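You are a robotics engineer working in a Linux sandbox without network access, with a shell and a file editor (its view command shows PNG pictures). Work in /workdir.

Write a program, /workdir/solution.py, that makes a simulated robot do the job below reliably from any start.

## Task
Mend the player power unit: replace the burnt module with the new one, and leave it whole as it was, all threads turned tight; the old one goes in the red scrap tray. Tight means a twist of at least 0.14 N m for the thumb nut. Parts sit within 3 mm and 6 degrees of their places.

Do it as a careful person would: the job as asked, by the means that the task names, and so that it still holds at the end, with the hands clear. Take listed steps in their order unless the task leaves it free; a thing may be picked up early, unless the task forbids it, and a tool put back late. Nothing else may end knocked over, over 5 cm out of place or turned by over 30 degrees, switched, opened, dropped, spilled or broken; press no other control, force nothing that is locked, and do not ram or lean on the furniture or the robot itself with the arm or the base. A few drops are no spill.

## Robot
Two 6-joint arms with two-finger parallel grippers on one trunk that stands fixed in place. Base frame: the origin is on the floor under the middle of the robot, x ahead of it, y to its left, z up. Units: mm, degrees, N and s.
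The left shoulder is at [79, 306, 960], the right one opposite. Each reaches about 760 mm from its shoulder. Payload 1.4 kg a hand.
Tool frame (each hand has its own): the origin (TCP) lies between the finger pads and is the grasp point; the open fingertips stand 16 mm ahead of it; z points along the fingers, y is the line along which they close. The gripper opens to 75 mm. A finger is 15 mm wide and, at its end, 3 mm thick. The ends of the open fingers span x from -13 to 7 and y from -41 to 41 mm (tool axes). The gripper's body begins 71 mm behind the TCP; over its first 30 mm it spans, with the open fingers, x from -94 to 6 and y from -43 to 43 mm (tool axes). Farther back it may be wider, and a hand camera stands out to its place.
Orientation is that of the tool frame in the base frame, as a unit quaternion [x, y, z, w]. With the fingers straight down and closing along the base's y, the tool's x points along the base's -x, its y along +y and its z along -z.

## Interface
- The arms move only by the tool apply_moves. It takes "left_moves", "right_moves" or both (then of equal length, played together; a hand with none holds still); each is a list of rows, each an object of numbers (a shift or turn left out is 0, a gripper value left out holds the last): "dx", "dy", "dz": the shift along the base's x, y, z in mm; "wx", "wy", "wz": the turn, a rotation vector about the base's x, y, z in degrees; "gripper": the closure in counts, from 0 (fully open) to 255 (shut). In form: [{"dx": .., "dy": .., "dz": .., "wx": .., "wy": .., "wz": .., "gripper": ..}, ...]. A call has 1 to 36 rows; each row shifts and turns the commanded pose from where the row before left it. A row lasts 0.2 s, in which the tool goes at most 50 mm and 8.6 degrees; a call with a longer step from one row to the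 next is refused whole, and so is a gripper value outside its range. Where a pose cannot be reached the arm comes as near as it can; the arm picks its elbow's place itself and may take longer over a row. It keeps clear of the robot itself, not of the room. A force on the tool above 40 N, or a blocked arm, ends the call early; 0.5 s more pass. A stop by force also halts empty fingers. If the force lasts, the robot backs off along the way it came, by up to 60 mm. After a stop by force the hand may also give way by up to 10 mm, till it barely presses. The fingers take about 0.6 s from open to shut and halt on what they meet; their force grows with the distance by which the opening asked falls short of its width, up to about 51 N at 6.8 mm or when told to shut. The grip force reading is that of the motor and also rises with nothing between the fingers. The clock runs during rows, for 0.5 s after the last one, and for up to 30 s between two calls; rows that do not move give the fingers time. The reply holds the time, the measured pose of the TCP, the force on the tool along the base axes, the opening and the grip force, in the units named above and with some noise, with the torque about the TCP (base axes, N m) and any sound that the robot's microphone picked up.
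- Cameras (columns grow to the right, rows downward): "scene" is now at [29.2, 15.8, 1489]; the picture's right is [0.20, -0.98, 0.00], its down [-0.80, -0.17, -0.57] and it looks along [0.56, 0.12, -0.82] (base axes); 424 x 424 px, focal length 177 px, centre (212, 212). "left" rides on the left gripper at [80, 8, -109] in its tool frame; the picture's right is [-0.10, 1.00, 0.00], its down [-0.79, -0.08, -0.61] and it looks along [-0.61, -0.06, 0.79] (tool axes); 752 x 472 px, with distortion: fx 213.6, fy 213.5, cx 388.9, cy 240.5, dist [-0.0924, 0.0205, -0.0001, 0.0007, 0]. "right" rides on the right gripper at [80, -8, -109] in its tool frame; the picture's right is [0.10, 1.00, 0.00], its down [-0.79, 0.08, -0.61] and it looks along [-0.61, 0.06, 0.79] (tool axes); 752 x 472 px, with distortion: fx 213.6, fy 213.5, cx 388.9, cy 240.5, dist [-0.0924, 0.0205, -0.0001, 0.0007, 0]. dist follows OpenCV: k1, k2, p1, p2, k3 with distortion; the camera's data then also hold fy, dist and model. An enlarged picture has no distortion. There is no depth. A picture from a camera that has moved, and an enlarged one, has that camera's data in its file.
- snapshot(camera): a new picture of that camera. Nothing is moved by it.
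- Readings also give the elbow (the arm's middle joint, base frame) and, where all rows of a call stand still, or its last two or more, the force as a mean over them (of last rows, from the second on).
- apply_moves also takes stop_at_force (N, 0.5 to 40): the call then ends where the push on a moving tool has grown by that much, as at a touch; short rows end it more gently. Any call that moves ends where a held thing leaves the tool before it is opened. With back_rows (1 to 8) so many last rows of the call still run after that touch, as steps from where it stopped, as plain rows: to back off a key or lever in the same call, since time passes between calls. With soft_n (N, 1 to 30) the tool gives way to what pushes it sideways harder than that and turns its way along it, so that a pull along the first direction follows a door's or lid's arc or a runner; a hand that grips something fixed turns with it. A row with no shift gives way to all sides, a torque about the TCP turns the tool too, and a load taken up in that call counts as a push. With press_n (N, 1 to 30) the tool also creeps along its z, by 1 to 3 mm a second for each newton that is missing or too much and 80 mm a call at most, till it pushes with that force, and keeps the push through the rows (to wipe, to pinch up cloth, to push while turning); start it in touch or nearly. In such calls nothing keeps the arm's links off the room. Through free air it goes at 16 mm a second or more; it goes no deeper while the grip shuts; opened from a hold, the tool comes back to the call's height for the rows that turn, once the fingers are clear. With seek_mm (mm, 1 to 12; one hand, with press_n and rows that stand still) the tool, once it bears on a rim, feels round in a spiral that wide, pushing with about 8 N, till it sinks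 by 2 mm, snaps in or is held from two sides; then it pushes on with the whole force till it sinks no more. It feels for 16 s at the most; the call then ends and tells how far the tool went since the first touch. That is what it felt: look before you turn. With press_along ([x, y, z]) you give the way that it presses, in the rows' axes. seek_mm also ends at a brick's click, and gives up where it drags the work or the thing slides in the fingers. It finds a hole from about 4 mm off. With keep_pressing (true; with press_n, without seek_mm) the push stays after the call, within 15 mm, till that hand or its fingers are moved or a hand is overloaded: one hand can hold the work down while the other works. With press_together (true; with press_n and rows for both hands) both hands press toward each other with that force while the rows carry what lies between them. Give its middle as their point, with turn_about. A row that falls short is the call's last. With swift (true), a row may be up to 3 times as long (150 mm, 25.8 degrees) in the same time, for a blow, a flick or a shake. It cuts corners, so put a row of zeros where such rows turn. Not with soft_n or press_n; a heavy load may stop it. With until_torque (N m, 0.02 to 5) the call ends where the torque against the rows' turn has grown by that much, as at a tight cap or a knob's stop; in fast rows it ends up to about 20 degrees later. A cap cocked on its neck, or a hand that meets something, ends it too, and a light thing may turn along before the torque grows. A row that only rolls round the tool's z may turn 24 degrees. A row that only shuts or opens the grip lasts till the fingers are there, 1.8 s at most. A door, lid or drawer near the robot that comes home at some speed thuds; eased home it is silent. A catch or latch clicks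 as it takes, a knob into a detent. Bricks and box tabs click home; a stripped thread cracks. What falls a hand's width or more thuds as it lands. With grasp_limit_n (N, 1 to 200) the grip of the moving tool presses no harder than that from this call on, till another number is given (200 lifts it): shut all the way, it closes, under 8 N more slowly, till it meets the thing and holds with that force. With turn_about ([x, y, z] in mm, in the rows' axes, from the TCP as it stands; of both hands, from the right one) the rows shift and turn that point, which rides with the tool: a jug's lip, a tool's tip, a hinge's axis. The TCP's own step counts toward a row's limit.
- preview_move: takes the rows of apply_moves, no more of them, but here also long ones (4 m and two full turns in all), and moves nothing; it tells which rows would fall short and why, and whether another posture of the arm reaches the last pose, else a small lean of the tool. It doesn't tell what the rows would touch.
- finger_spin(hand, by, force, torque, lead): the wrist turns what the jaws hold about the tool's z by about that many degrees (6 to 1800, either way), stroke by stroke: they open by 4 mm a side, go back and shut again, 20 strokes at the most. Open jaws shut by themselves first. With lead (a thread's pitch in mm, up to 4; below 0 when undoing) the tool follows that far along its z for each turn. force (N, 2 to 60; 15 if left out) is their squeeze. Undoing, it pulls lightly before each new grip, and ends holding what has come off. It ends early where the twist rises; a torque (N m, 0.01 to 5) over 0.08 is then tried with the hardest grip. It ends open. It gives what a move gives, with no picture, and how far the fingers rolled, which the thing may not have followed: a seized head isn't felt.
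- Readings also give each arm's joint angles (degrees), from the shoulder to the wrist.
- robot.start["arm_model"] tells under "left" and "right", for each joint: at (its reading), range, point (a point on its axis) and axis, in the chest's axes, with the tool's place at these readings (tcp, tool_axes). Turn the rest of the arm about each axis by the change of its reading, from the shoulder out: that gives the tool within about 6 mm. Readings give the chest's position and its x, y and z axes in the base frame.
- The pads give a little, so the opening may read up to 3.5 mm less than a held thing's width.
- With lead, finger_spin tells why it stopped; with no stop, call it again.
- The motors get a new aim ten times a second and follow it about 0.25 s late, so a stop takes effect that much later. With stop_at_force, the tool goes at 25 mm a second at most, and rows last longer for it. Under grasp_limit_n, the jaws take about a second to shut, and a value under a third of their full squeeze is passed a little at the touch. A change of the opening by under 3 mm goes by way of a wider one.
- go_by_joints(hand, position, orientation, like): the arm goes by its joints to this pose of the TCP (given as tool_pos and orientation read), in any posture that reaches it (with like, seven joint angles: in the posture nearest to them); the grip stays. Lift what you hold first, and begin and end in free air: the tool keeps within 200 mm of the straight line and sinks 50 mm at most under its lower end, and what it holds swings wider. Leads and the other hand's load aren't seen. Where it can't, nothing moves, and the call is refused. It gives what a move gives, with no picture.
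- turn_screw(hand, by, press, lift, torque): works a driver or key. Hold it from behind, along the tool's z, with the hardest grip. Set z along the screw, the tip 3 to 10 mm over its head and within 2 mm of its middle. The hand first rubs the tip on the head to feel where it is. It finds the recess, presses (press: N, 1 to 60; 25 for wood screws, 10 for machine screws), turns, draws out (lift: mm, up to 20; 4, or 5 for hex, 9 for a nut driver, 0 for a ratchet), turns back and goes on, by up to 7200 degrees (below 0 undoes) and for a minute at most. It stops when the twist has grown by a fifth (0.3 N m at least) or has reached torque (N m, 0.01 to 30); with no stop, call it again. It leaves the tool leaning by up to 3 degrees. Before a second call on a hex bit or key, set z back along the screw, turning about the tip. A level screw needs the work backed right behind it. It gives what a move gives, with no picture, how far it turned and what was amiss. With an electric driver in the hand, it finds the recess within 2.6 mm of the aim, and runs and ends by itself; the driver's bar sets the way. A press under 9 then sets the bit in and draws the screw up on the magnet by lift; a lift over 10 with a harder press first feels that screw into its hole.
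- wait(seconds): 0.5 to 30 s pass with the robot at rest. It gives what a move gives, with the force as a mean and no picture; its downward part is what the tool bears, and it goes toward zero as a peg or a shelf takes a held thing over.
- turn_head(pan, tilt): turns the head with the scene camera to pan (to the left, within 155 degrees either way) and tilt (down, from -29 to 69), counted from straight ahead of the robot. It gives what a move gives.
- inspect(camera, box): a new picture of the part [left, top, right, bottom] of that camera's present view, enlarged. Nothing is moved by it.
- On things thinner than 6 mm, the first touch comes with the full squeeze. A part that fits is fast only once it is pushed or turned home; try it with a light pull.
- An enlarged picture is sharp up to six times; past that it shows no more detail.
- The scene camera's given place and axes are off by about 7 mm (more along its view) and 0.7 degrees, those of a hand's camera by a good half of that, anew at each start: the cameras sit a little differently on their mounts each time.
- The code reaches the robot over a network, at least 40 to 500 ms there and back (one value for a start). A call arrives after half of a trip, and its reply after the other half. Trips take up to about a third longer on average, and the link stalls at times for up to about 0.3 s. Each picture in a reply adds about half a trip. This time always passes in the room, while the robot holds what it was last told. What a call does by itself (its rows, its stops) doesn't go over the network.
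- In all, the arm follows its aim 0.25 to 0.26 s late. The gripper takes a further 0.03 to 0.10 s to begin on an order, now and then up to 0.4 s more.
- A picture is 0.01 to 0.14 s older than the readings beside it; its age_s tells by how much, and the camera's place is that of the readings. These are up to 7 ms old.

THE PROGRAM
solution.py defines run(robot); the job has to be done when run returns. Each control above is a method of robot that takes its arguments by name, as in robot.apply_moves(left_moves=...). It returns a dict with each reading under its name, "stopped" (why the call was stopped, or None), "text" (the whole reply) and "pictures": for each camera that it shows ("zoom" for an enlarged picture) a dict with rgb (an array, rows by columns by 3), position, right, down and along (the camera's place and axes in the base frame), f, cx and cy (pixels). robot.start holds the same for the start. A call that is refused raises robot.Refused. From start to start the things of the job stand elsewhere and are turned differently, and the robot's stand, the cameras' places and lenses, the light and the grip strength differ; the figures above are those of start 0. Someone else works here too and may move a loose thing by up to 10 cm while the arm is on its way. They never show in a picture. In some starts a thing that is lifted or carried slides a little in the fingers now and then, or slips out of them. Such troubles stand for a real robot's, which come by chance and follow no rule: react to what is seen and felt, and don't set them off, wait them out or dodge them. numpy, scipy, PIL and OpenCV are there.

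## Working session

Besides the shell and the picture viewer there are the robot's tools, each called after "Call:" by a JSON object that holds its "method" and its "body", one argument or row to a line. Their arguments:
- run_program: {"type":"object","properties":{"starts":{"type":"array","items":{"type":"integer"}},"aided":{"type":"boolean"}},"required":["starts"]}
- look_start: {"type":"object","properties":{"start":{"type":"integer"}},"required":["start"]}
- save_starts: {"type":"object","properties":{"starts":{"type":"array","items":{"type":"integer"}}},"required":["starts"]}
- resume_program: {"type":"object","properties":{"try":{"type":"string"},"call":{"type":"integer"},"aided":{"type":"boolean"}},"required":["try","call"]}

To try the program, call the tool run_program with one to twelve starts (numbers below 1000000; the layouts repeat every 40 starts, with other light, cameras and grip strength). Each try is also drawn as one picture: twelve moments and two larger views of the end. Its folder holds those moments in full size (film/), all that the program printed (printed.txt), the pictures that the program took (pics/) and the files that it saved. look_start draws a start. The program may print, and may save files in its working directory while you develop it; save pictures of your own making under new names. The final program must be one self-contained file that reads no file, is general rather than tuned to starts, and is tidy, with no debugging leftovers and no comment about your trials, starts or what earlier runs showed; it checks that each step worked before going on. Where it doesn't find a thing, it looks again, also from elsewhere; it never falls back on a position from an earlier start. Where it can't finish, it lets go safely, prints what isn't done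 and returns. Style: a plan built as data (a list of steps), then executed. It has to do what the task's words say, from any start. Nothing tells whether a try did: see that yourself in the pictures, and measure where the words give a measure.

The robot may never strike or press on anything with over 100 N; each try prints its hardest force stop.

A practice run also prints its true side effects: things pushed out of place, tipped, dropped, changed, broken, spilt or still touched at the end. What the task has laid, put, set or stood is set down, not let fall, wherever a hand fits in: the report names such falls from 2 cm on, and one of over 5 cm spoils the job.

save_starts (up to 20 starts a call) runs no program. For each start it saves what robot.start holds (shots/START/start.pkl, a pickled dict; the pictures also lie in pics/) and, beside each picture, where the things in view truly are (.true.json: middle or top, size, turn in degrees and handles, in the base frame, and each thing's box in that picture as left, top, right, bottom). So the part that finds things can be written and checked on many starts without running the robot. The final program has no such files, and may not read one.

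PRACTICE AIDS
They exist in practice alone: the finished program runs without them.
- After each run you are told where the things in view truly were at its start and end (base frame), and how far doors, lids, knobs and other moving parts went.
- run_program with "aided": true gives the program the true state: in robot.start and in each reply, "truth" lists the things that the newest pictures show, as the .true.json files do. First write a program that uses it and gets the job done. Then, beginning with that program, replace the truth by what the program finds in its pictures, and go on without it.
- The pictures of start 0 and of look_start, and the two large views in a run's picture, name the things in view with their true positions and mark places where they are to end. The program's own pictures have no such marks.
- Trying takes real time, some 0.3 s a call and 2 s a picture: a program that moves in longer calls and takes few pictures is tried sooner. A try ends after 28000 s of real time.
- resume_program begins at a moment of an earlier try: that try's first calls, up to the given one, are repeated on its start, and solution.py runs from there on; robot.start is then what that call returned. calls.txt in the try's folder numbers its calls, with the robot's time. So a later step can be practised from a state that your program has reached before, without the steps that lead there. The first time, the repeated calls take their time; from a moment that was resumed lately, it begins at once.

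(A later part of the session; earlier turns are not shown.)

View /workdir/v.png

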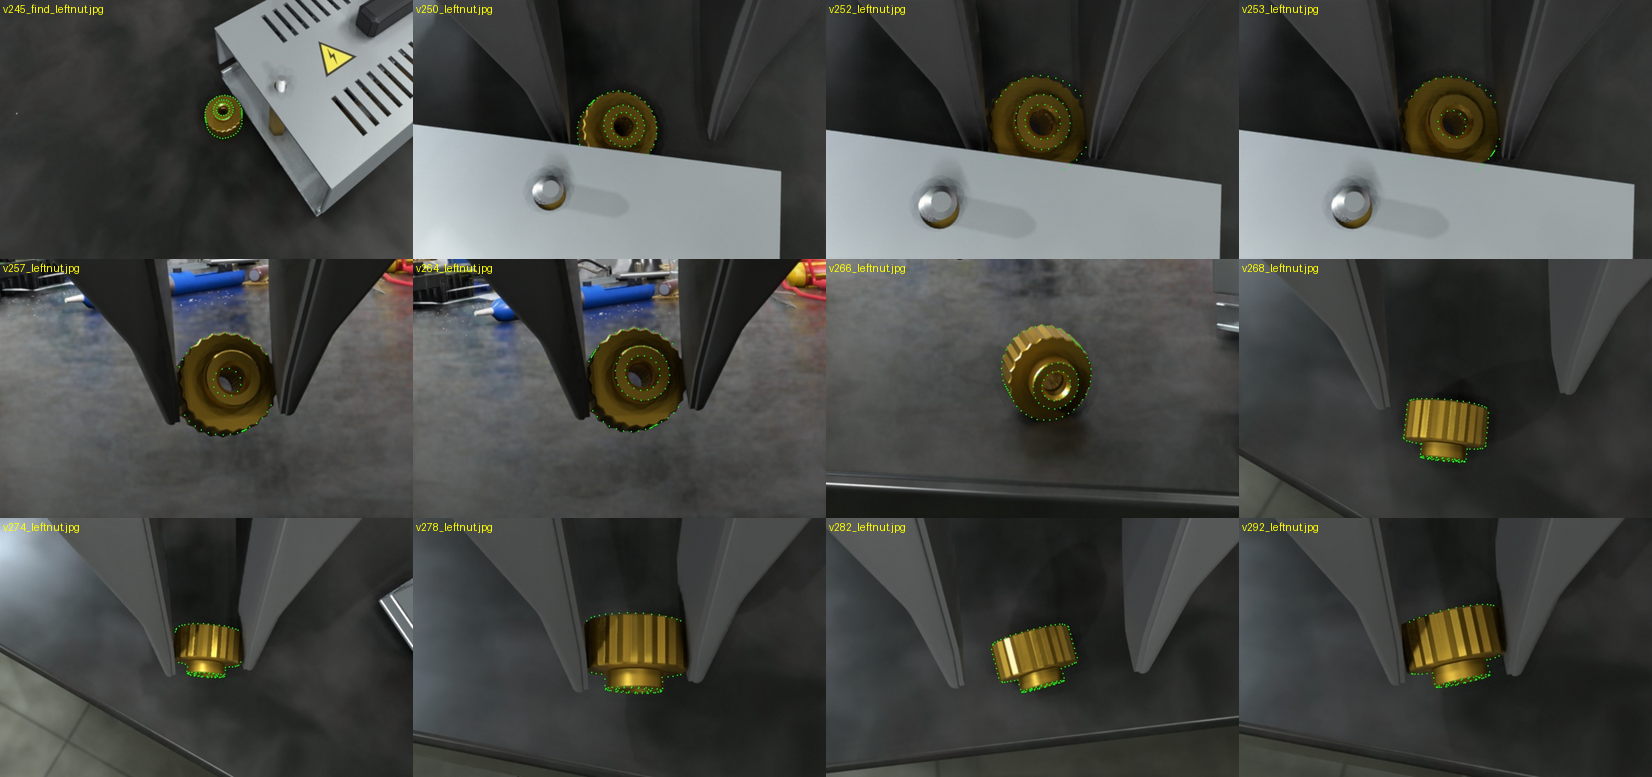

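```bash
cd /workdir && wc -l src/*.py && cat src/85_job.py src/90_run.py
```

```text
   157 src/10_geometry.py
   252 src/20_vision.py
   184 src/30_things.py
   151 src/35_search.py
    90 src/40_world.py
   182 src/50_arm.py
   219 src/60_bench.py
   303 src/70_planner.py
   264 src/80_hands.py
   383 src/85_job.py
    48 src/90_run.py
  2233 total


# ---------------------------------------------------------------- the steps of the job

STROKE = 200.0                          # degrees that the wrist turns a nut at a time
PITCH = 0.8
STROKE_RISE = PITCH * STROKE / 360
TIGHT, TIGHT_ENOUGH = 0.22, 0.19        # N m as they read, with about 0.025 of the wrist's own friction
BEARING = 10.0                          # N on the nut, so that the unit does not turn along
PROBES = (((0, 0), (0, 0)), ((0, 0), (1.2, 0), (-1.2, 0)), ((0, 0), (0, 1.2), (0, -1.2)))   # after each look
STACK = ("new module", "heat sink", "clamp", "cover")   # from the bottom up
GAZES = ((12, 55), (24, 49), (2, 60), (12, 44))         # pan and tilt of the head


class Job(Hands):
    """Each step reads the state that it finds, so that it can be begun again after a setback."""

    def __init__(self, robot):
        super().__init__(robot)
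        self.home = None                # where the unit stood
        self.fitted = set()             # the parts of the stack that were seen to lie flat on their seats
        self.gazes = cycle(GAZES)

    def recover(self):
        for arm in (self.left, self.right):
            self.withdraw(arm)
        if not self.bench.unit_found:
            self.locate_unit()

    def locate_unit(self):
        """Find the unit with the head camera, from another angle each time, then look at it from close by."""
        bench = self.bench
        pan, tilt = next(self.gazes)
        self.link.call("turn_head", pan=pan, tilt=tilt)
        views = self.overview()
        bench.find_unit(views)
        bench.find_fixtures(views[-1])
        arm = self.go_over(apply(self.world.unit(), (0, 0, 54)), 45, self.left)
        if arm is None:
            bench.unit_found = False
            raise Setback("neither hand can get a view of the power unit")
        if not bench.held_by(arm):
            bench.see_fingers(arm)
        bench.see_unit(arm)
        return views

    def note_loose(self, views):
        """Note where the things stand that the unit and the hands have to keep clear of."""
        for thing in (self.things[name] for name in ("tray", "pad", "new module")):
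            if thing.on in (None, "bench"):
                self.bench.note(thing, [views[1], views[0], views[2]])

    def survey(self):
        views = self.locate_unit()
        self.bench.find_fixtures(views[-1])
        self.note_loose(views)

    def slide_unit(self, way):
        """Slide the closed unit by the cover's knob, bearing part of its weight."""
        arm, cover, world = self.left, self.things["cover"], self.world
        self.close_in(arm, cover, self.planner.knob_grip(world.unit(), way[-1]), cover.grip.width)
        self.shut_on(arm, cover, cover.grip.width)
        hold = inv(world.unit()) @ arm.tool()
        if self.home is None:
            self.home = world.unit()
        try:
            arm.push(-2.5)
            for T in way:
                arm.line(T @ hold, step=10, down=-2.5)
            goal = way[-1] @ hold
            arm.line(blend(pose(np.r_[arm.tool()[:2, 3], goal[2, 3]], arm.tool()[:3, :3]), goal, 1.9), step=6, down=-2.5)
            arm.push(0)
        finally:
            T = arm.tool() @ inv(hold)
            world.state[World.UNIT] = *T[:2, 3], yaw_of(T)
            world.loosen(World.UNIT, (3, 3, 2))
        arm.grip(cover.grip.width + Planner.SPARE)
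        arm.shift(dz=Planner.HOVER)
        self.bench.see_unit(arm)
        if np.greater(apart(world.unit(), way[-1]), (20, 10)).any():
            raise Setback("the power unit has not come along")

    def draw_near(self):
        self.slide_unit(self.planner.working_place())

    def put_back(self):
        self.note_loose(self.overview())
        self.slide_unit(self.planner.way_home(self.home))

    def nut_pose(self, T, turn):
        """The tool upright round a nut at this pose, turned by that much from the middle of the wrist's range."""
        return flat(*T[:3, 3], self.left.heading(T[:3, 3]) + turn) @ self.things[NUTS[0]].grip_pose()

    def see_nut(self, nut):
        """How high the nut stands over its seat."""
        self.world.loosen(World.UNIT, (1.5, 1.5, 1))
        self.bench.see_unit(self.left)
        if not any(self.bench.see(self.left, nut, slack) for slack in ((0.5, 0.5, 2, 1, 1, 0.1), (1, 1, 4, 3, 3, 0.1))):
            self.lose(nut, "does not show on its stud")
        height = self.bench.off_seat(nut)[2]
        nut.place = shifted(nut.seat.place, dz=height)
        return height

    def go_to_nut(self, nut, turn):
        T = self.bench.pose(nut)
        self.close_in(self.left, nut, inv(T) @ self.nut_pose(T, turn), nut.grip.width)

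    def turn_nut(self, nut, strokes):
        """Strokes of the wrist; counted below zero they screw the nut on, and their light grip slips once it is down."""
        way = np.sign(strokes)
        for _ in range(abs(strokes)):
            self.left.settle(self.nut_pose(self.bench.pose(nut), -way * STROKE / 2), 1.5)
            arc = [self.nut_pose(self.bench.pose(nut), way * turn) for turn in np.linspace(-STROKE / 2, STROKE / 2, 10)]
            loaded = [shifted(T, dz=min(0, 2.5 * way)) for T in arc[1:]]
            self.left.follow([nut.grip.width - 2.5, *loaded, arc[-1], nut.grip.width + 10, *arc[-2::-1]], swift=True)
            nut.place = shifted(nut.seat.place, dz=max(0, self.bench.off_seat(nut)[2] + way * STROKE_RISE))

    def unscrew(self, name):
        nut, arm = self.things[name], self.left
        if nut.on == "unit":
            self.go_to_nut(nut, -STROKE / 2)
            for _ in range(7):
                near_end = self.see_nut(nut) > nut.seat.rest - 1.2
                self.turn_nut(nut, 3)
                if near_end:
                    break
            self.see_nut(nut)
            arm.settle(self.nut_pose(self.bench.pose(nut), -STROKE / 2), 1)
            self.draw_off(nut)
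        self.lay_aside(nut)

    def draw_off(self, thing):
        """Pull the thing straight up off the unit, no harder than it takes."""
        arm = self.left
        self.shut_on(arm, thing, thing.grip.width)
        held, start = inv(arm.tool()) @ self.bench.pose(thing), arm.tool()

        def rise():
            return arm.tool()[2, 3] - start[2, 3]
        for pull in (3, 4.5, 6, 7.5, 9) if thing.seat.snaps else ():
            arm.push(-pull)
            if rise() > 3:
                break
        for height in (11, thing.seat.lift + 4):
            arm.line(shifted(start, dz=height), step=6, down=-thing.weight)
            if rise() < 0.35 * height:
                arm.line(start, step=6, down=0)
                raise Setback(f"the {thing.name} does not come off")
        thing.on, thing.place, thing.width, arm.lead = arm.name, held, thing.grip.width, np.zeros(6)
        self.world.loosen(World.UNIT, (1, 1, 1))
        self.in_hand(arm, thing)

    def lay_aside(self, thing):
        """Leave the thing on the bench, clear of the unit."""
        for _ in range(4):
            if thing.on is None:
                self.search(thing)
            if thing.on == "bench":
                unit = Obstacles([(solid, self.bench.pose(part)) for part in self.bench.unit_parts() for solid in part.solids])
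                if unit.clearance(outline_at(thing, self.bench.pose(thing))) > 7:
                    return
                self.pick_up(thing, self.left)
            self.hand_over(self.bench.arms[thing.on], thing, self.left)
        raise Setback(f"the {thing.name} does not lie clear of the unit")

    def free(self, thing):
        """Take a part that sits on the unit into the left hand."""
        self.fitted.discard(thing.name)
        inside = thing.name in INNER_PARTS
        if inside and not self.holding:
            self.stand_back(self.left)
            self.hold_unit()
        self.close_in(self.left, thing, thing.grip_pose(lean=25 if inside else None), thing.grip.width)
        self.draw_off(thing)

    def take_off(self, name):
        thing = self.things[name]
        if thing.on == "unit":
            self.free(thing)
        self.lay_aside(thing)

    def in_tray(self, thing):
        """Whether the thing lies in the tray, as a fresh look at the tray shows."""
        bench, tray = self.bench, self.things["tray"]
        if tray.on and apart(bench.pose(tray), bench.pose(thing))[0] > 150:
            return False
        if not (tray.on and bench.see(bench.arms[thing.seen_by], tray)):
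            self.search(tray)
        return (np.abs(apply(inv(bench.pose(tray)) @ bench.pose(thing), thing.middle)) < (40, 36, 22)).all()

    def scrap(self, name):
        thing, tray = self.things[name], self.things["tray"]
        if thing.on == "unit":
            self.free(thing)
        self.stand_back(self.right)
        for _ in range(5):
            if thing.on is None or thing.on == "bench" and thing.seen_by == "scene":
                self.search(thing)
            if thing.on == "bench":
                if self.in_tray(thing):
                    return
                self.pick_up(thing, self.left)
            arm = self.bench.arms[thing.on]
            self.search(tray, arm)
            tool = self.planner.tray_spot(arm, thing)
            if tool is None:
                self.hand_over(arm, thing, self.other(arm))
                self.pick_up(thing, self.other(arm))
                continue
            self.travel(arm, shifted(tool, dz=30))
            if not self.bench.see(arm, tray):
                self.lose(tray, "does not show where it stood")
            self.lay_down(arm, thing, tool)
        raise Setback(f"the {thing.name} does not lie in the tray")

    def over_seat(self, thing, height):
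        """The tool's pose that brings the held thing that high over its seat."""
        seat = self.world.unit() @ thing.seat.place
        usual = self.nut_pose(seat, STROKE / 2) if thing.name in NUTS else seat @ thing.grip_pose()
        poses = [seat @ flat(0, 0, height, turn) @ inv(thing.place) for turn in thing.turns]
        return min(poses, key=lambda T: apart(T, usual)[1])

    def lower(self, thing):
        """Lower the held thing till it is borne; gives how high it then stands over its seat."""
        for _ in range(int(thing.seat.entry / 4) + 4):
            if self.left.sink(4) > 3 + 2.5 * thing.weight:
                break
        return self.bench.off_seat(thing)[2]

    def gauge(self, nut):
        """Touch the cover with the held nut: a picture gives its direction well, but hardly its distance."""
        arm, bench = self.left, self.bench
        inward = self.world.unit()[:3, 0] * -0.3 * nut.seat.place[0, 3]
        for height in (nut.seat.entry + 7, 4):
            arm.line(shifted(self.over_seat(nut, height), *inward))
        error = self.lower(nut)
        if abs(error) > 4:
            raise Setback(f"the {nut.name} meets the cover {error:.1f} mm from where it should")
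        sight = apply(bench.pose(nut), NUT_DISC) - arm.eye()
        bench.put(nut, arm.name, shifted(bench.pose(nut), *(-error * sight / sight[2])))
        arm.shift(dz=nut.seat.entry + 8)
        arm.line(self.over_seat(nut, nut.seat.entry + 6))
        bench.see_unit(arm)

    def offer(self, thing):
        """Bring the held thing over its mate, looking at both on the way down."""
        arm, bench, seat = self.left, self.bench, thing.seat
        self.travel(arm, self.over_seat(thing, seat.lift + 12))
        bench.see_unit(arm)
        if not self.well_held(arm, thing):
            raise Setback(f"the {thing.name} does not show in the fingers as it should")
        self.check_under(thing)
        arm.settle(self.over_seat(thing, seat.entry + 9), 1.5)
        if thing.name != "cover":       # it hides the case from here on
            bench.see_unit(arm)
        self.in_hand(arm, thing)
        if thing.name in NUTS:
            self.gauge(thing)

    def rub_in(self, thing):
        """Circle the held thing on its mate under a light load, so that it drops in where it fits."""
        middle = self.over_seat(thing, self.bench.off_seat(thing)[2])
        spiral = [rot(z=angle) @ (6 * np.sin(np.radians(angle / 6)), 0, 0) for angle in range(0, 1081, 40)]
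        self.left.push(1.5)
        self.left.follow([shifted(middle, *offset) for offset in spiral], down=1.5)
        self.lower(thing)

    def press_home(self, thing):
        """Whether it snaps in under a push, and then stands a pull that is lighter than the unit."""
        for force in (3, 5.5, 8):
            self.left.push(force)
            if "snap" in self.link.heard:
                self.left.push(-2)
                return self.bench.off_seat(thing)[2] < 3
        self.left.push(0)
        return False

    def feel_in(self, thing, probe):
        """Whether the held thing goes home when it is lowered this far off the middle of its seat."""
        arm, seat = self.left, thing.seat
        arm.settle(shifted(self.over_seat(thing, seat.entry + 2), *probe), 0.7)
        if seat.rest + 1 < self.lower(thing) < seat.entry + 3.5:
            self.rub_in(thing)
        if arm.opening() < thing.width - GIVE:
            self.lose(thing, "has slipped out of the fingers")
        *aside, height = self.bench.off_seat(thing)
        placed = -4 < height < seat.inside and (norm(aside) < 4 or "snap" in self.link.heard)
        return placed and (not seat.snaps or self.press_home(thing))

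    def mate(self, thing):
        """Get the thing into the left hand and put it onto its mate, or else lay it aside for a fresh start."""
        self.fetch(thing, self.left)
        self.stand_back(self.right)
        for probes in PROBES:
            self.offer(thing)
            self.link.heard = ""
            if any(self.feel_in(thing, probe) for probe in probes):
                return
            self.withdraw(self.left)
        if thing.name == "clamp":
            self.fitted.discard("heat sink")
        self.lay_aside(thing)
        self.lose(thing, "does not go home")

    def check_seat(self, thing):
        """Look whether a part of the stack lies flat on its seat."""
        self.fitted.discard(thing.name)
        if not self.bench.see(self.left, thing, (2, 2, 2, 3, 3, 3)):
            self.lose(thing, "does not show on its seat")
        if not self.bench.on_seat(thing, max(3, thing.seat.entry / 2)):
            raise Setback(f"the {thing.name} does not lie flat on its seat")
        thing.place = thing.seat.place
        self.fitted.add(thing.name)

    def check_under(self, thing):
        """The heat sink lies loose till the clamp holds it, and the clamp can push it off."""
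        if thing.name == "clamp":
            self.check_seat(self.things["heat sink"])

    def fit(self, name):
        """Put a part of the stack on its seat; a lower one that has come out of place is fitted again first."""
        thing, arm = self.things[name], self.left
        for level, lower in enumerate(STACK[:STACK.index(name)]):
            if lower not in self.fitted:
                for upper in STACK[:level:-1]:
                    self.take_off(upper)
                self.fit(lower)
        if thing.on == "unit":
            self.free(thing)
        self.mate(thing)
        arm.push(0.5 + thing.weight)
        self.let_go(arm, thing, "unit")
        if name != "cover":
            self.bench.see_unit(arm)
        self.check_seat(thing)
        self.check_under(thing)
        self.bench.see_unit(arm)

    def screw_on(self, name):
        nut, arm = self.things[name], self.left
        if nut.on == "unit":
            self.go_to_nut(nut, STROKE / 2)
        else:
            self.mate(nut)
            arm.push(0.5)
            self.bench.put(nut, "unit", self.world.unit() @ shifted(nut.seat.place, dz=nut.seat.rest))
            arm.grip(nut.grip.width + 10)
        for _ in range(9):
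            strokes = max(0, round(self.see_nut(nut) / STROKE_RISE)) + 2
            self.turn_nut(nut, -min(strokes, 4))
            if strokes <= 4 and self.tighten(nut) > TIGHT_ENOUGH and self.see_nut(nut) < 2:
                return arm.shift(dz=Planner.HOVER)
        if self.see_nut(nut) > nut.seat.rest - 1.2:
            arm.settle(self.nut_pose(self.bench.pose(nut), STROKE / 2), 1)
            self.draw_off(nut)
        raise Setback(f"the {name} does not turn tight")

    def tighten(self, nut):
        """A slow turn with the hardest grip; gives the greatest twist that it met, as a mean of three readings."""
        arm, twists, turn = self.left, [0, 0, 0], 0
        arm.settle(self.nut_pose(self.bench.pose(nut), STROKE / 4), 1)
        arm.grip(0)
        arm.push(BEARING)
        start = arm.tool()
        while turn < 0.6 * STROKE and np.mean(twists[-3:]) < TIGHT:
            turn += 3 if max(twists[-2:]) > TIGHT / 2 else 9
            arm.line(turned(start, rot(z=-turn), start[:3, 3]), rows=2, down=BEARING)
            twists.append(arm.reading("ft_torque")[2])
        arm.push(0)
        arm.grip(nut.grip.width + 10)
        return np.convolve(twists, np.ones(3) / 3).max()

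    def stand_clear(self):
        for arm in (self.right, self.left):
            self.stand_back(arm)

    def empty_hands(self):
        """Set down whatever is still held."""
        for arm in (self.left, self.right):
            self.withdraw(arm)
            thing = self.bench.held_by(arm)
            if thing:
                self.set_down(arm, thing, self.planner.halfway(arm, thing, arm))


# ---------------------------------------------------------------- the plan

PLAN = [
    ("survey",),
    ("draw_near",),
    ("unscrew", "left nut"),
    ("unscrew", "right nut"),
    ("take_off", "cover"),
    ("take_off", "clamp"),
    ("take_off", "heat sink"),
    ("scrap", "burnt module"),
    ("fit", "new module"),
    ("fit", "heat sink"),
    ("fit", "clamp"),
    ("fit", "cover"),
    ("screw_on", "right nut"),
    ("screw_on", "left nut"),
    ("put_back",),
    ("stand_clear",),
]
RETREAT = [("empty_hands",), ("stand_clear",)]
ATTEMPTS = 12


def carry_out(job, step):
    """Whether the step was done, in one of several attempts."""
    for attempt in range(ATTEMPTS):
        try:
            if attempt:
                job.recover()
            getattr(job, step[0])(*step[1:])
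            return True
        except Setback as setback:
            print(f"{' '.join(step)}: {setback}")
    return False


def run(robot):
    job = Job(robot)
    for index, step in enumerate(PLAN):
        if not carry_out(job, step):
            for last_step in RETREAT:
                carry_out(job, last_step)
            print("Not done:", "; ".join(" ".join(step) for step in PLAN[index:]))
            return
    print("The power unit is mended.")
```

```bash
cd /workdir && cat src/50_arm.py src/60_bench.py
```

```text
# ---------------------------------------------------------------- one arm

def counts(opening):
    return int(np.clip(round(255 * (1 - opening / 75)), 0, 255))


def row_between(A, B):
    values = np.r_[B[:3, 3] - A[:3, 3], rotvec(B[:3, :3] @ A[:3, :3].T)]
    return dict(zip(("dx", "dy", "dz", "wx", "wy", "wz"), map(float, values)))


class Link:
    """The calls to the robot, with its latest readings and what it has heard."""

    def __init__(self, robot):
        self.robot, self.readings, self.heard = robot, robot.start, ""

    def call(self, name, **arguments):
        try:
            reply = getattr(self.robot, name)(**arguments)
        except self.robot.Refused as refusal:
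            raise Setback(f"{name} was refused: {refusal}") from refusal
        if "left_tool_pos" in reply:
            self.readings = reply
        self.heard += "".join(line for line in reply["text"].splitlines() if line.startswith("heard"))
        return reply

    def zoom(self, camera, pixels):
        """An enlarged picture that takes in these pixels of the camera's plain view."""
        size = np.array(self.robot.start["pictures"][camera]["rgb"].shape[1::-1])
        low, high = np.clip(pixels.min(0), 0, size), np.clip(pixels.max(0), 0, size)
        extent = size * np.clip(((high - low) / size).max(), 1 / 6, 1)
        corner = np.clip((low + high - extent) / 2, 0, size - extent)
        reply = self.call("inspect", camera=camera, box=[int(round(v)) for v in (*corner, *(corner + extent))])
        return View(reply["pictures"]["zoom"], camera)


JOINT_SLACK = np.array([0.12, 0.28, 0.24, 0.22, 0.16, 0.15])    # degrees by which friction holds a joint back
SLACK_RATE = np.array([2, 6, 2, 2, 2, 3])                       # how fast that is taken up as the joint turns


class Arm:
    """Moves are given as true poses; the filter turns them into poses as the motors read them."""

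    def __init__(self, link, world, name):
        self.link, self.world, self.name, self.linkage = link, world, name, world.links[name]
        self.slack, self.lead = np.zeros((2, 6))        # how far the aim is ahead: for friction, and to push

    def reading(self, key):
        return np.array(self.link.readings[f"{self.name}_{key}"], float)

    def joints(self):
        return self.linkage.inverse(read_pose(self.link.readings, self.name))

    def tool(self):
        return self.world.tool(self.name, self.joints())

    def eye(self):
        return (self.tool() @ self.world.mounts[self.name])[:3, 3]

    def opening(self):
        return float(self.reading("opening"))

    def joints_for(self, T):
        return self.linkage.inverse(T) - self.world.state[World.JOINTS[self.name]]

    def margin(self, T):
        return self.linkage.margin(self.joints_for(T))

    def heading(self, point):
        """The direction in which the arm points to reach this point."""
        x, y = np.asarray(point)[:2] - self.linkage.base[:2]
        return np.degrees(np.arctan2(y, x))

    def body(self, T, opening):
        """Balls (x, y, z, radius) that stand for the hand and the forearm at a tool pose."""
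        hand = hand_points(round(opening))
        elbow, wrist, knuckle = self.linkage.joints_at(self.linkage.inverse(T))
        links = np.r_[np.linspace(elbow, wrist, 8), [knuckle]]
        return np.r_[np.c_[apply(T, hand[:, :3]), hand[:, 3]], np.c_[links, np.full(len(links), 38)]]

    def follow(self, path, down=None, opening=None, **options):
        """A row for each item of the path: a pose to pass, or an opening that the fingers go to.

        With down the tool is in touch, and the aim ends so far ahead that it pushes down with that force.
        """
        q = self.joints()
        aim, rows, lead = self.linkage.forward(q + self.slack + self.lead), [], self.lead
        start, slack = q, self.slack / 2
        for count, item in enumerate(path, 1):
            if np.isscalar(item):
                rows.append({"gripper": counts(item)})
                continue
            before, q = q, self.joints_for(item)
            self.slack = slack = np.clip(slack + SLACK_RATE * (q - before), -JOINT_SLACK, JOINT_SLACK)
            self.lead = lead + (self.linkage.give(q, -UP * (down or 0)) - lead) * count / len(path)
            last, aim = aim, self.linkage.forward(q + self.slack + self.lead)
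            rows.append(row_between(last, aim))
        if opening is not None:
            rows[0]["gripper"] = counts(opening)
        for first in range(0, len(rows), 36):
            self.call("apply_moves", **{self.name + "_moves": rows[first:first + 36]}, **options)
        if down is not None:
            self.lead = self.lead + q - self.joints()
        elif np.abs(q - start).max() < 3:
            self.slack = np.clip(self.slack + 0.7 * (q - self.joints()), -1.3 * JOINT_SLACK, 1.3 * JOINT_SLACK)

    def call(self, name, **arguments):
        """A call that moves this arm; an early stop is a setback."""
        reply = self.link.call(name, **arguments)
        if reply["stopped"]:
            self.slack, self.lead = np.zeros((2, 6))
            raise Setback(f"the {self.name} arm {reply['stopped']}")
        return reply

    def grip(self, opening):
        self.follow([opening])
        return self.opening()

    def line(self, T, step=12.0, rows=1, **options):
        start = self.tool()
        length, angle = apart(start, T)
        count = max(rows, int(length / step) + 1, int(angle / 5) + 1)
        self.follow([blend(start, T, (i + 1) / count) for i in range(count)], **options)

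    def shift(self, dx=0.0, dy=0.0, dz=0.0, **options):
        self.line(shifted(self.tool(), dx, dy, dz), **options)

    def push(self, down, **options):
        """Push straight down with this force; below zero, pull up."""
        self.line(self.tool(), rows=3, down=down, **options)

    def settle(self, T, tolerance=1.2):
        """Go there, with small moves after it till the readings agree."""
        self.line(T, rows=2)
        for _ in range(3 if tolerance > 1 else 6):
            miss = T[:3, 3] - self.tool()[:3, 3]
            if norm(miss[:2]) < tolerance and abs(miss[2]) < 1.5 * tolerance:
                break
            self.line(blend(self.tool(), T, 0.85))

    def sink(self, depth):
        """Aim lower by depth; gives how far the tool is then kept above its aim."""
        goal = shifted(self.world.tool(self.name, self.joints() + self.lead), dz=-depth)
        self.line(goal, step=4, down=0)
        return self.tool()[2, 3] - goal[2, 3]

    def sweep(self, A, B, step=50.0, turn=18.0):
        """Poses on a way that keeps within reach: the knuckle goes round the base, the wrist by its joints."""
        ends = []
        for T in (A, B):
            q = self.linkage.inverse(T)
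            knuckle = self.linkage.joints_at(q)[2] - self.linkage.base
            ends.append(np.r_[q[0], np.hypot(*knuckle[:2]), knuckle[2], q[1:4].sum(), q[4:]])
        change = np.abs(ends[1] - ends[0])
        length = norm([np.radians(change[0]) * max(ends[0][1], ends[1][1]), change[1], change[2]])
        count = int(np.ceil(max(length / step, (change[0] + change[3:].sum()) / turn, 1)))
        poses = []
        for share in np.r_[(np.arange(count) + 0.5) / count, 1]:
            heading, radius, z, pitch, yaw, roll = ends[0] + share * (ends[1] - ends[0])
            R = rot(z=heading) @ rot(y=pitch) @ rot(x=yaw) @ rot(z=roll)
            poses.append(pose(self.linkage.base + rot(z=heading) @ (radius, 0, z) + R @ self.linkage.hand, R))
        return poses

    def raised(self, T, level, inward=0.0):
        """The pose at another height, drawn toward the base by inward and as much more as the reach needs."""
        outward = rot(z=self.heading(T[:3, 3]))[:, 0]
        poses = [shifted(T, *(-outward[:2] * back), level - T[2, 3]) for back in np.arange(inward, inward + 200, 8)]
        return next((P for P in poses if self.margin(P) > 1.5), poses[0])

    def look(self, points):
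        """An enlarged picture that takes in these points of the room."""
        lens = self.link.robot.start["pictures"][self.name]
        seen = apply(inv(self.tool() @ self.world.mounts[self.name]), points)
        rays = seen[:, :2] / np.maximum(seen[:, 2:], 20)
        square = np.minimum((rays ** 2).sum(1, keepdims=True), 4)
        rays *= 1 + lens["dist"][0] * square + lens["dist"][1] * square ** 2
        view = self.link.zoom(self.name, rays * lens["f"] + (lens["cx"], lens["cy"]))
        self.world.note_posture(view)
        return view


# ---------------------------------------------------------------- the things' places, and the looks that keep them true

SEATED = (0.7, 0.7, 0.5, 1, 1, 1.5)     # how far a thing may be from its believed place: mm and degrees
LYING = (4, 4, 1.5, 2, 2, 6)
ROUGH = (8, 8, 4, 3, 3, 6)              # as another camera saw it, or not flat on the bench
HELD = (2, 0.5, 2, 2, 5, 2)
GOOD_FIT, CLEAR_FIT = 0.6, 0.76
FAINT, LIKELY, SURE = 0.3, 0.58, 0.7    # the worth of a sighting
FARTHEST = 760.0                        # nothing beyond this x can be reached
FREE_DEPTH = 240.0                      # of the strip along the bench's edge on which things may be put
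CLUTTER = Solid.prism(rectangle(0, 800, -50, 50), 0, 70)

Sighting = namedtuple("Sighting", "worth pose middle camera")


def around(T, points, margin):
    """The points at a pose, each with a cube round it."""
    return (apply(T, points)[:, None] + margin * np.array(list(product((-1, 1), repeat=3)))).reshape(-1, 3)


class Workbench:
    """A thing is on the "unit", on the "bench" or in a hand ("left", "right"); its place is in that frame."""

    def __init__(self, link):
        self.link, self.world = link, World(link.readings)
        self.arms = {name: Arm(link, self.world, name) for name in ("left", "right")}
        self.things = make_things()
        self.top = Solid.prism(rectangle(100, 1400, -1000, 1200), -200, -1)
        self.edge, self.leaflet, self.unit_found = 200.0, None, False

    def frame(self, thing):
        """The pose of what the thing is on, as a function of the filter's state."""
        if thing.on in self.arms:
            hand, joints = thing.on, self.arms[thing.on].joints()
            return lambda state=None: self.world.tool(hand, joints, state)
        return self.world.unit if thing.on == "unit" else self.world.bench

    def pose(self, thing):
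        return self.frame(thing)() @ thing.place

    def put(self, thing, on, T=None):
        """Note what the thing is on now."""
        T = self.pose(thing) if T is None else T
        thing.on = on
        thing.place = inv(self.frame(thing)()) @ T

    def forget(self, thing):
        if thing.on:
            thing.last_known, thing.on = apply(self.pose(thing), thing.middle), None

    def off_seat(self, thing):
        """How far the thing is from its seat, along the unit's axes."""
        return (inv(self.world.unit()) @ self.pose(thing))[:3, 3] - thing.seat.place[:3, 3]

    def on_seat(self, thing, height):
        """Whether it is taken to lie level on its mate, less than this far up."""
        *aside, up = self.off_seat(thing)
        return norm(aside) < 3 and -3 < up < height and tilt_of(self.pose(thing)) < 4

    def held_by(self, arm):
        return next((thing for thing in self.things.values() if thing.on == arm.name), None)

    def unit_parts(self):
        return [thing for thing in self.things.values() if thing.on == "unit"]

    def solids(self, *without):
        """All that stands on the bench or is held, as solids with their poses."""
        solids = [(solid, self.pose(thing)) for thing in self.things.values() for solid in thing.solids
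                  if thing.on and thing not in without and (self.unit_found or thing.on != "unit")]
        if self.leaflet is not None:
            solids.append((leaflet_solid(), self.world.bench() @ self.leaflet))
        return solids

    def clutter(self):
        """Blocks for the back of the bench, which is taken to be full but for the room round the things of the job."""
        corners = [apply(self.pose(thing), thing.corners) for thing in self.things.values() if thing.on in ("bench", "unit")]
        corners = np.concatenate(corners)
        return [(CLUTTER, self.world.bench() @ flat(
            np.max(corners[np.abs(corners[:, 1] - y) < 85, 0] + 45, initial=self.edge + FREE_DEPTH), y, 0))
            for y in range(-400, 900, 100)]

    def blockers(self, *without):
        return self.solids(*without) + [(solid, arm.tool()) for arm in self.arms.values()
                                        for solid in finger_solids(round(arm.opening()))]

    def see_fingers(self, arm):
        """Learn how the hand's camera sits on the gripper."""
        view = arm.look(around(arm.tool(), [(4, -30, 0), (4, 30, 0)], 20))

        def tool(state):
            return self.world.tool(arm.name, self.world.joints_in(view), state)
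        fit = self.world.search(view, fingers_shape(arm.opening()), tool, np.eye(4), np.zeros(6))
        if fit.score < GOOD_FIT:
            raise Setback(f"the {arm.name} fingers are not made out")
        self.world.learn(view, fit, tool, np.eye(4), np.zeros(6))

    def see_unit(self, arm):
        """Place the unit and the hand against each other, by the cover or else by the open case."""
        world, cover, case = self.world, self.things["cover"], self.things["case"]
        outer, slack = (cover, (0.5, 0.5, 0.2, 0.2, 0.2, 0.4)) if cover.on == "unit" else (case, np.zeros(6))
        shape, local = outer.shape, outer.seat.place
        for doubt in ((0.5, 0.5, 0.3), (6, 6, 4), (30, 30, 12)):
            world.loosen(World.UNIT, doubt)
            view = arm.look(around(world.unit() @ local, shape.edges[::9, 0], 2 * doubt[0]))
            fit = world.search(view, shape, world.unit, local, slack, self.blockers(outer, case))
            if merit(fit) > GOOD_FIT:
                world.learn(view, fit, world.unit, local, slack)
                return
        self.unit_found = False
        raise Setback("the power unit does not show where it stood")

    def see(self, arm, thing, slack=None, least=GOOD_FIT):
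        """Whether the thing shows near its believed place, which is then put right."""
        if slack is None:
            plain = lowest(thing, thing.place) < 3 and levelled(thing, thing.place) is not None
            slack = {"unit": SEATED, "bench": LYING if plain and thing.seen_by == arm.name else ROUGH}.get(thing.on, HELD)
        view, frame = arm.look(around(self.pose(thing), thing.corners, 6 + 2 * slack[0])), self.frame(thing)
        places = [thing.place] + ([] if thing.flip is None or thing.on == "unit" else [thing.place @ thing.flip])
        fits = [self.world.search(view, thing.shape, frame, place, slack, self.blockers(thing)) for place in places]
        which = -1 if merit(fits[-1]) > merit(fits[0]) + 0.015 else 0
        if merit(fits[which]) < least:
            return False
        trust = np.multiply(slack, 1 if merit(fits[which]) > CLEAR_FIT else 3)
        thing.place, thing.seen_by = self.world.learn(view, fits[which], frame, places[which], trust), arm.name
        return True

    def supported(self, eye, thing, T):
        """The poses along the line of sight at which the thing lies on the bench, or on what stands in that line."""
        ray, points = apply(T, thing.middle) - eye, apply(T, thing.shape.edges[::7, 0])
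        on_bench = (self.world.bench()[2, 3] - lowest(thing, T)) / ray[2]
        hits = [solid.crossing(apply(inv(P), eye), apply(inv(P), points), 0) - 1 for solid, P in self.solids(thing)]
        shares = np.percentile(np.min(hits + [np.full(len(points), on_bench)], 0), (2, 30, 100), method="nearest")
        return [shifted(T, *(ray * share)) for share in np.unique(np.r_[shares, on_bench].round(2))]

    def rested(self, eye, thing, T, within=12):
        """The nearest pose, as seen from there, in which the thing lies flat on something; T itself if it leans."""
        lying = levelled(thing, T, within)
        return T if lying is None else min(self.supported(eye, thing, lying), key=lambda rest: abs(rest[2, 3] - T[2, 3]))

    def pick_out(self, view, thing, rise=None):
        """The places in this view at which the thing may lie, the likeliest first; rise is its height, where known."""
        camera, height = self.world.camera(view), self.world.bench()[2, 3]
        bench_map, eye = BenchMap(view, camera, height, max(1.5, thing.size.max() / 50)), camera[:3, 3]
        likeness = bench_map.likeness(thing.paint)
        blockers = [(solid, inv(camera) @ T) for solid, T in self.blockers(thing)]
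        twins = [apply(self.pose(other), other.middle) - eye for other in self.things.values()
                 if other is not thing and other.on and (other.size == thing.size).all()]

        def rests(T):
            return self.supported(eye, thing, T) if rise is None else [T]

        def possible(T):
            middle = apply(T, thing.middle)
            return self.edge - 10 < middle[0] < FARTHEST and all(
                norm(np.cross(twin, middle - eye)) > 12 * norm(middle - eye) for twin in twins)

        def worth(fit):
            """How well its edges and its paint show, less what speaks against the pose."""
            T = camera @ fit.pose
            count = len(thing.shape.visible(fit.pose))
            whole = min(1, fit.count / np.clip(0.85 * count, 55, 0.4 * count + 50))
            unpainted = max(0, 0.55 * fit.count / max(count, 1) - bench_map.match(likeness, thing.shape, T)[0])
            afloat = min(abs(rest[2, 3] - T[2, 3]) for rest in rests(T))
            return (possible(T) * (fit.score + fit.even) / 2 * whole - 0.8 * unpainted - 0.004 * afloat
                    - 0.05 * (levelled(thing, T) is None))
        guesses = [rest for T in patches(bench_map, likeness, thing, rise or 0)[:30] if possible(T) for rest in rests(T)]
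        fits = recognise(view, camera, thing, guesses[:45], blockers, worth)
        found = [(worth(fit), self.rested(eye, thing, camera @ fit.pose)) for fit in fits]
        return [Sighting(value, T, apply(T, thing.middle), view.camera) for value, T in found if value > FAINT]

    def promise(self, thing, sighting):
        """A sighting's worth, less what its place speaks against it: in the clutter at the back, or far from the last."""
        away = 0 if thing.last_known is None else norm(sighting.middle - thing.last_known)
        return sighting.worth - 0.002 * max(0, sighting.middle[0] - self.edge - 270) - 0.0002 * away

    def believe(self, thing, sighting):
        self.put(thing, "bench", sighting.pose)
        thing.seen_by = sighting.camera

    def scene_views(self):
        """Pictures of the head camera: closer ones of the bench's left and right, then one of all of it."""
        plain = View(self.link.call("snapshot", camera="scene")["pictures"]["scene"], "scene")
        to_camera = inv(plain.given) @ self.world.bench()
        return [self.link.zoom("scene", plain.project(apply(to_camera, np.c_[rectangle(280, 720, *span), np.zeros(4)])))
                for span in ((-20, 520), (-380, 160), (-480, 720))]

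    def find_unit(self, views):
        """Place the unit by the head camera's pictures: by the cover, or roughly by the open case."""
        world, closed = self.world, self.things["cover"].on == "unit"
        outer = self.things["cover" if closed else "case"]
        for view in views:
            for sighting in self.pick_out(view, outer, outer.seat.place[2, 3]):
                if sighting.worth > (SURE if closed else FAINT):
                    world.state[World.UNIT] = *sighting.pose[:2, 3], yaw_of(sighting.pose) % 180 - 180
                    world.loosen(World.UNIT, (10, 10, 4))
                    if closed:
                        fit = world.search(view, outer.shape, world.unit, outer.seat.place, SEATED)
                        world.learn(view, fit, world.unit, outer.seat.place, SEATED)
                    self.unit_found = True
                    return
        raise Setback("the power unit is not in sight")

    def find_fixtures(self, view):
        """The bench's edge and the leaflet."""
        x, y, z = self.world.unit()[:3, 3]
        bench_map = BenchMap(view, self.world.camera(view), z)
        self.edge = bench_map.front_edge(x - 40, y - 100, y + 250)
        corner = bench_map.paper_corner(self.edge, y - 120)
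        self.leaflet = None if corner is None else flat(*corner, 0)

    def note(self, thing, views):
        """Take a loose thing to lie where one of these pictures clearly shows it."""
        for view in views:
            best = max(self.pick_out(view, thing), key=lambda sighting: self.promise(thing, sighting), default=None)
            if best and self.promise(thing, best) > LIKELY:
                self.believe(thing, best)
                return
```

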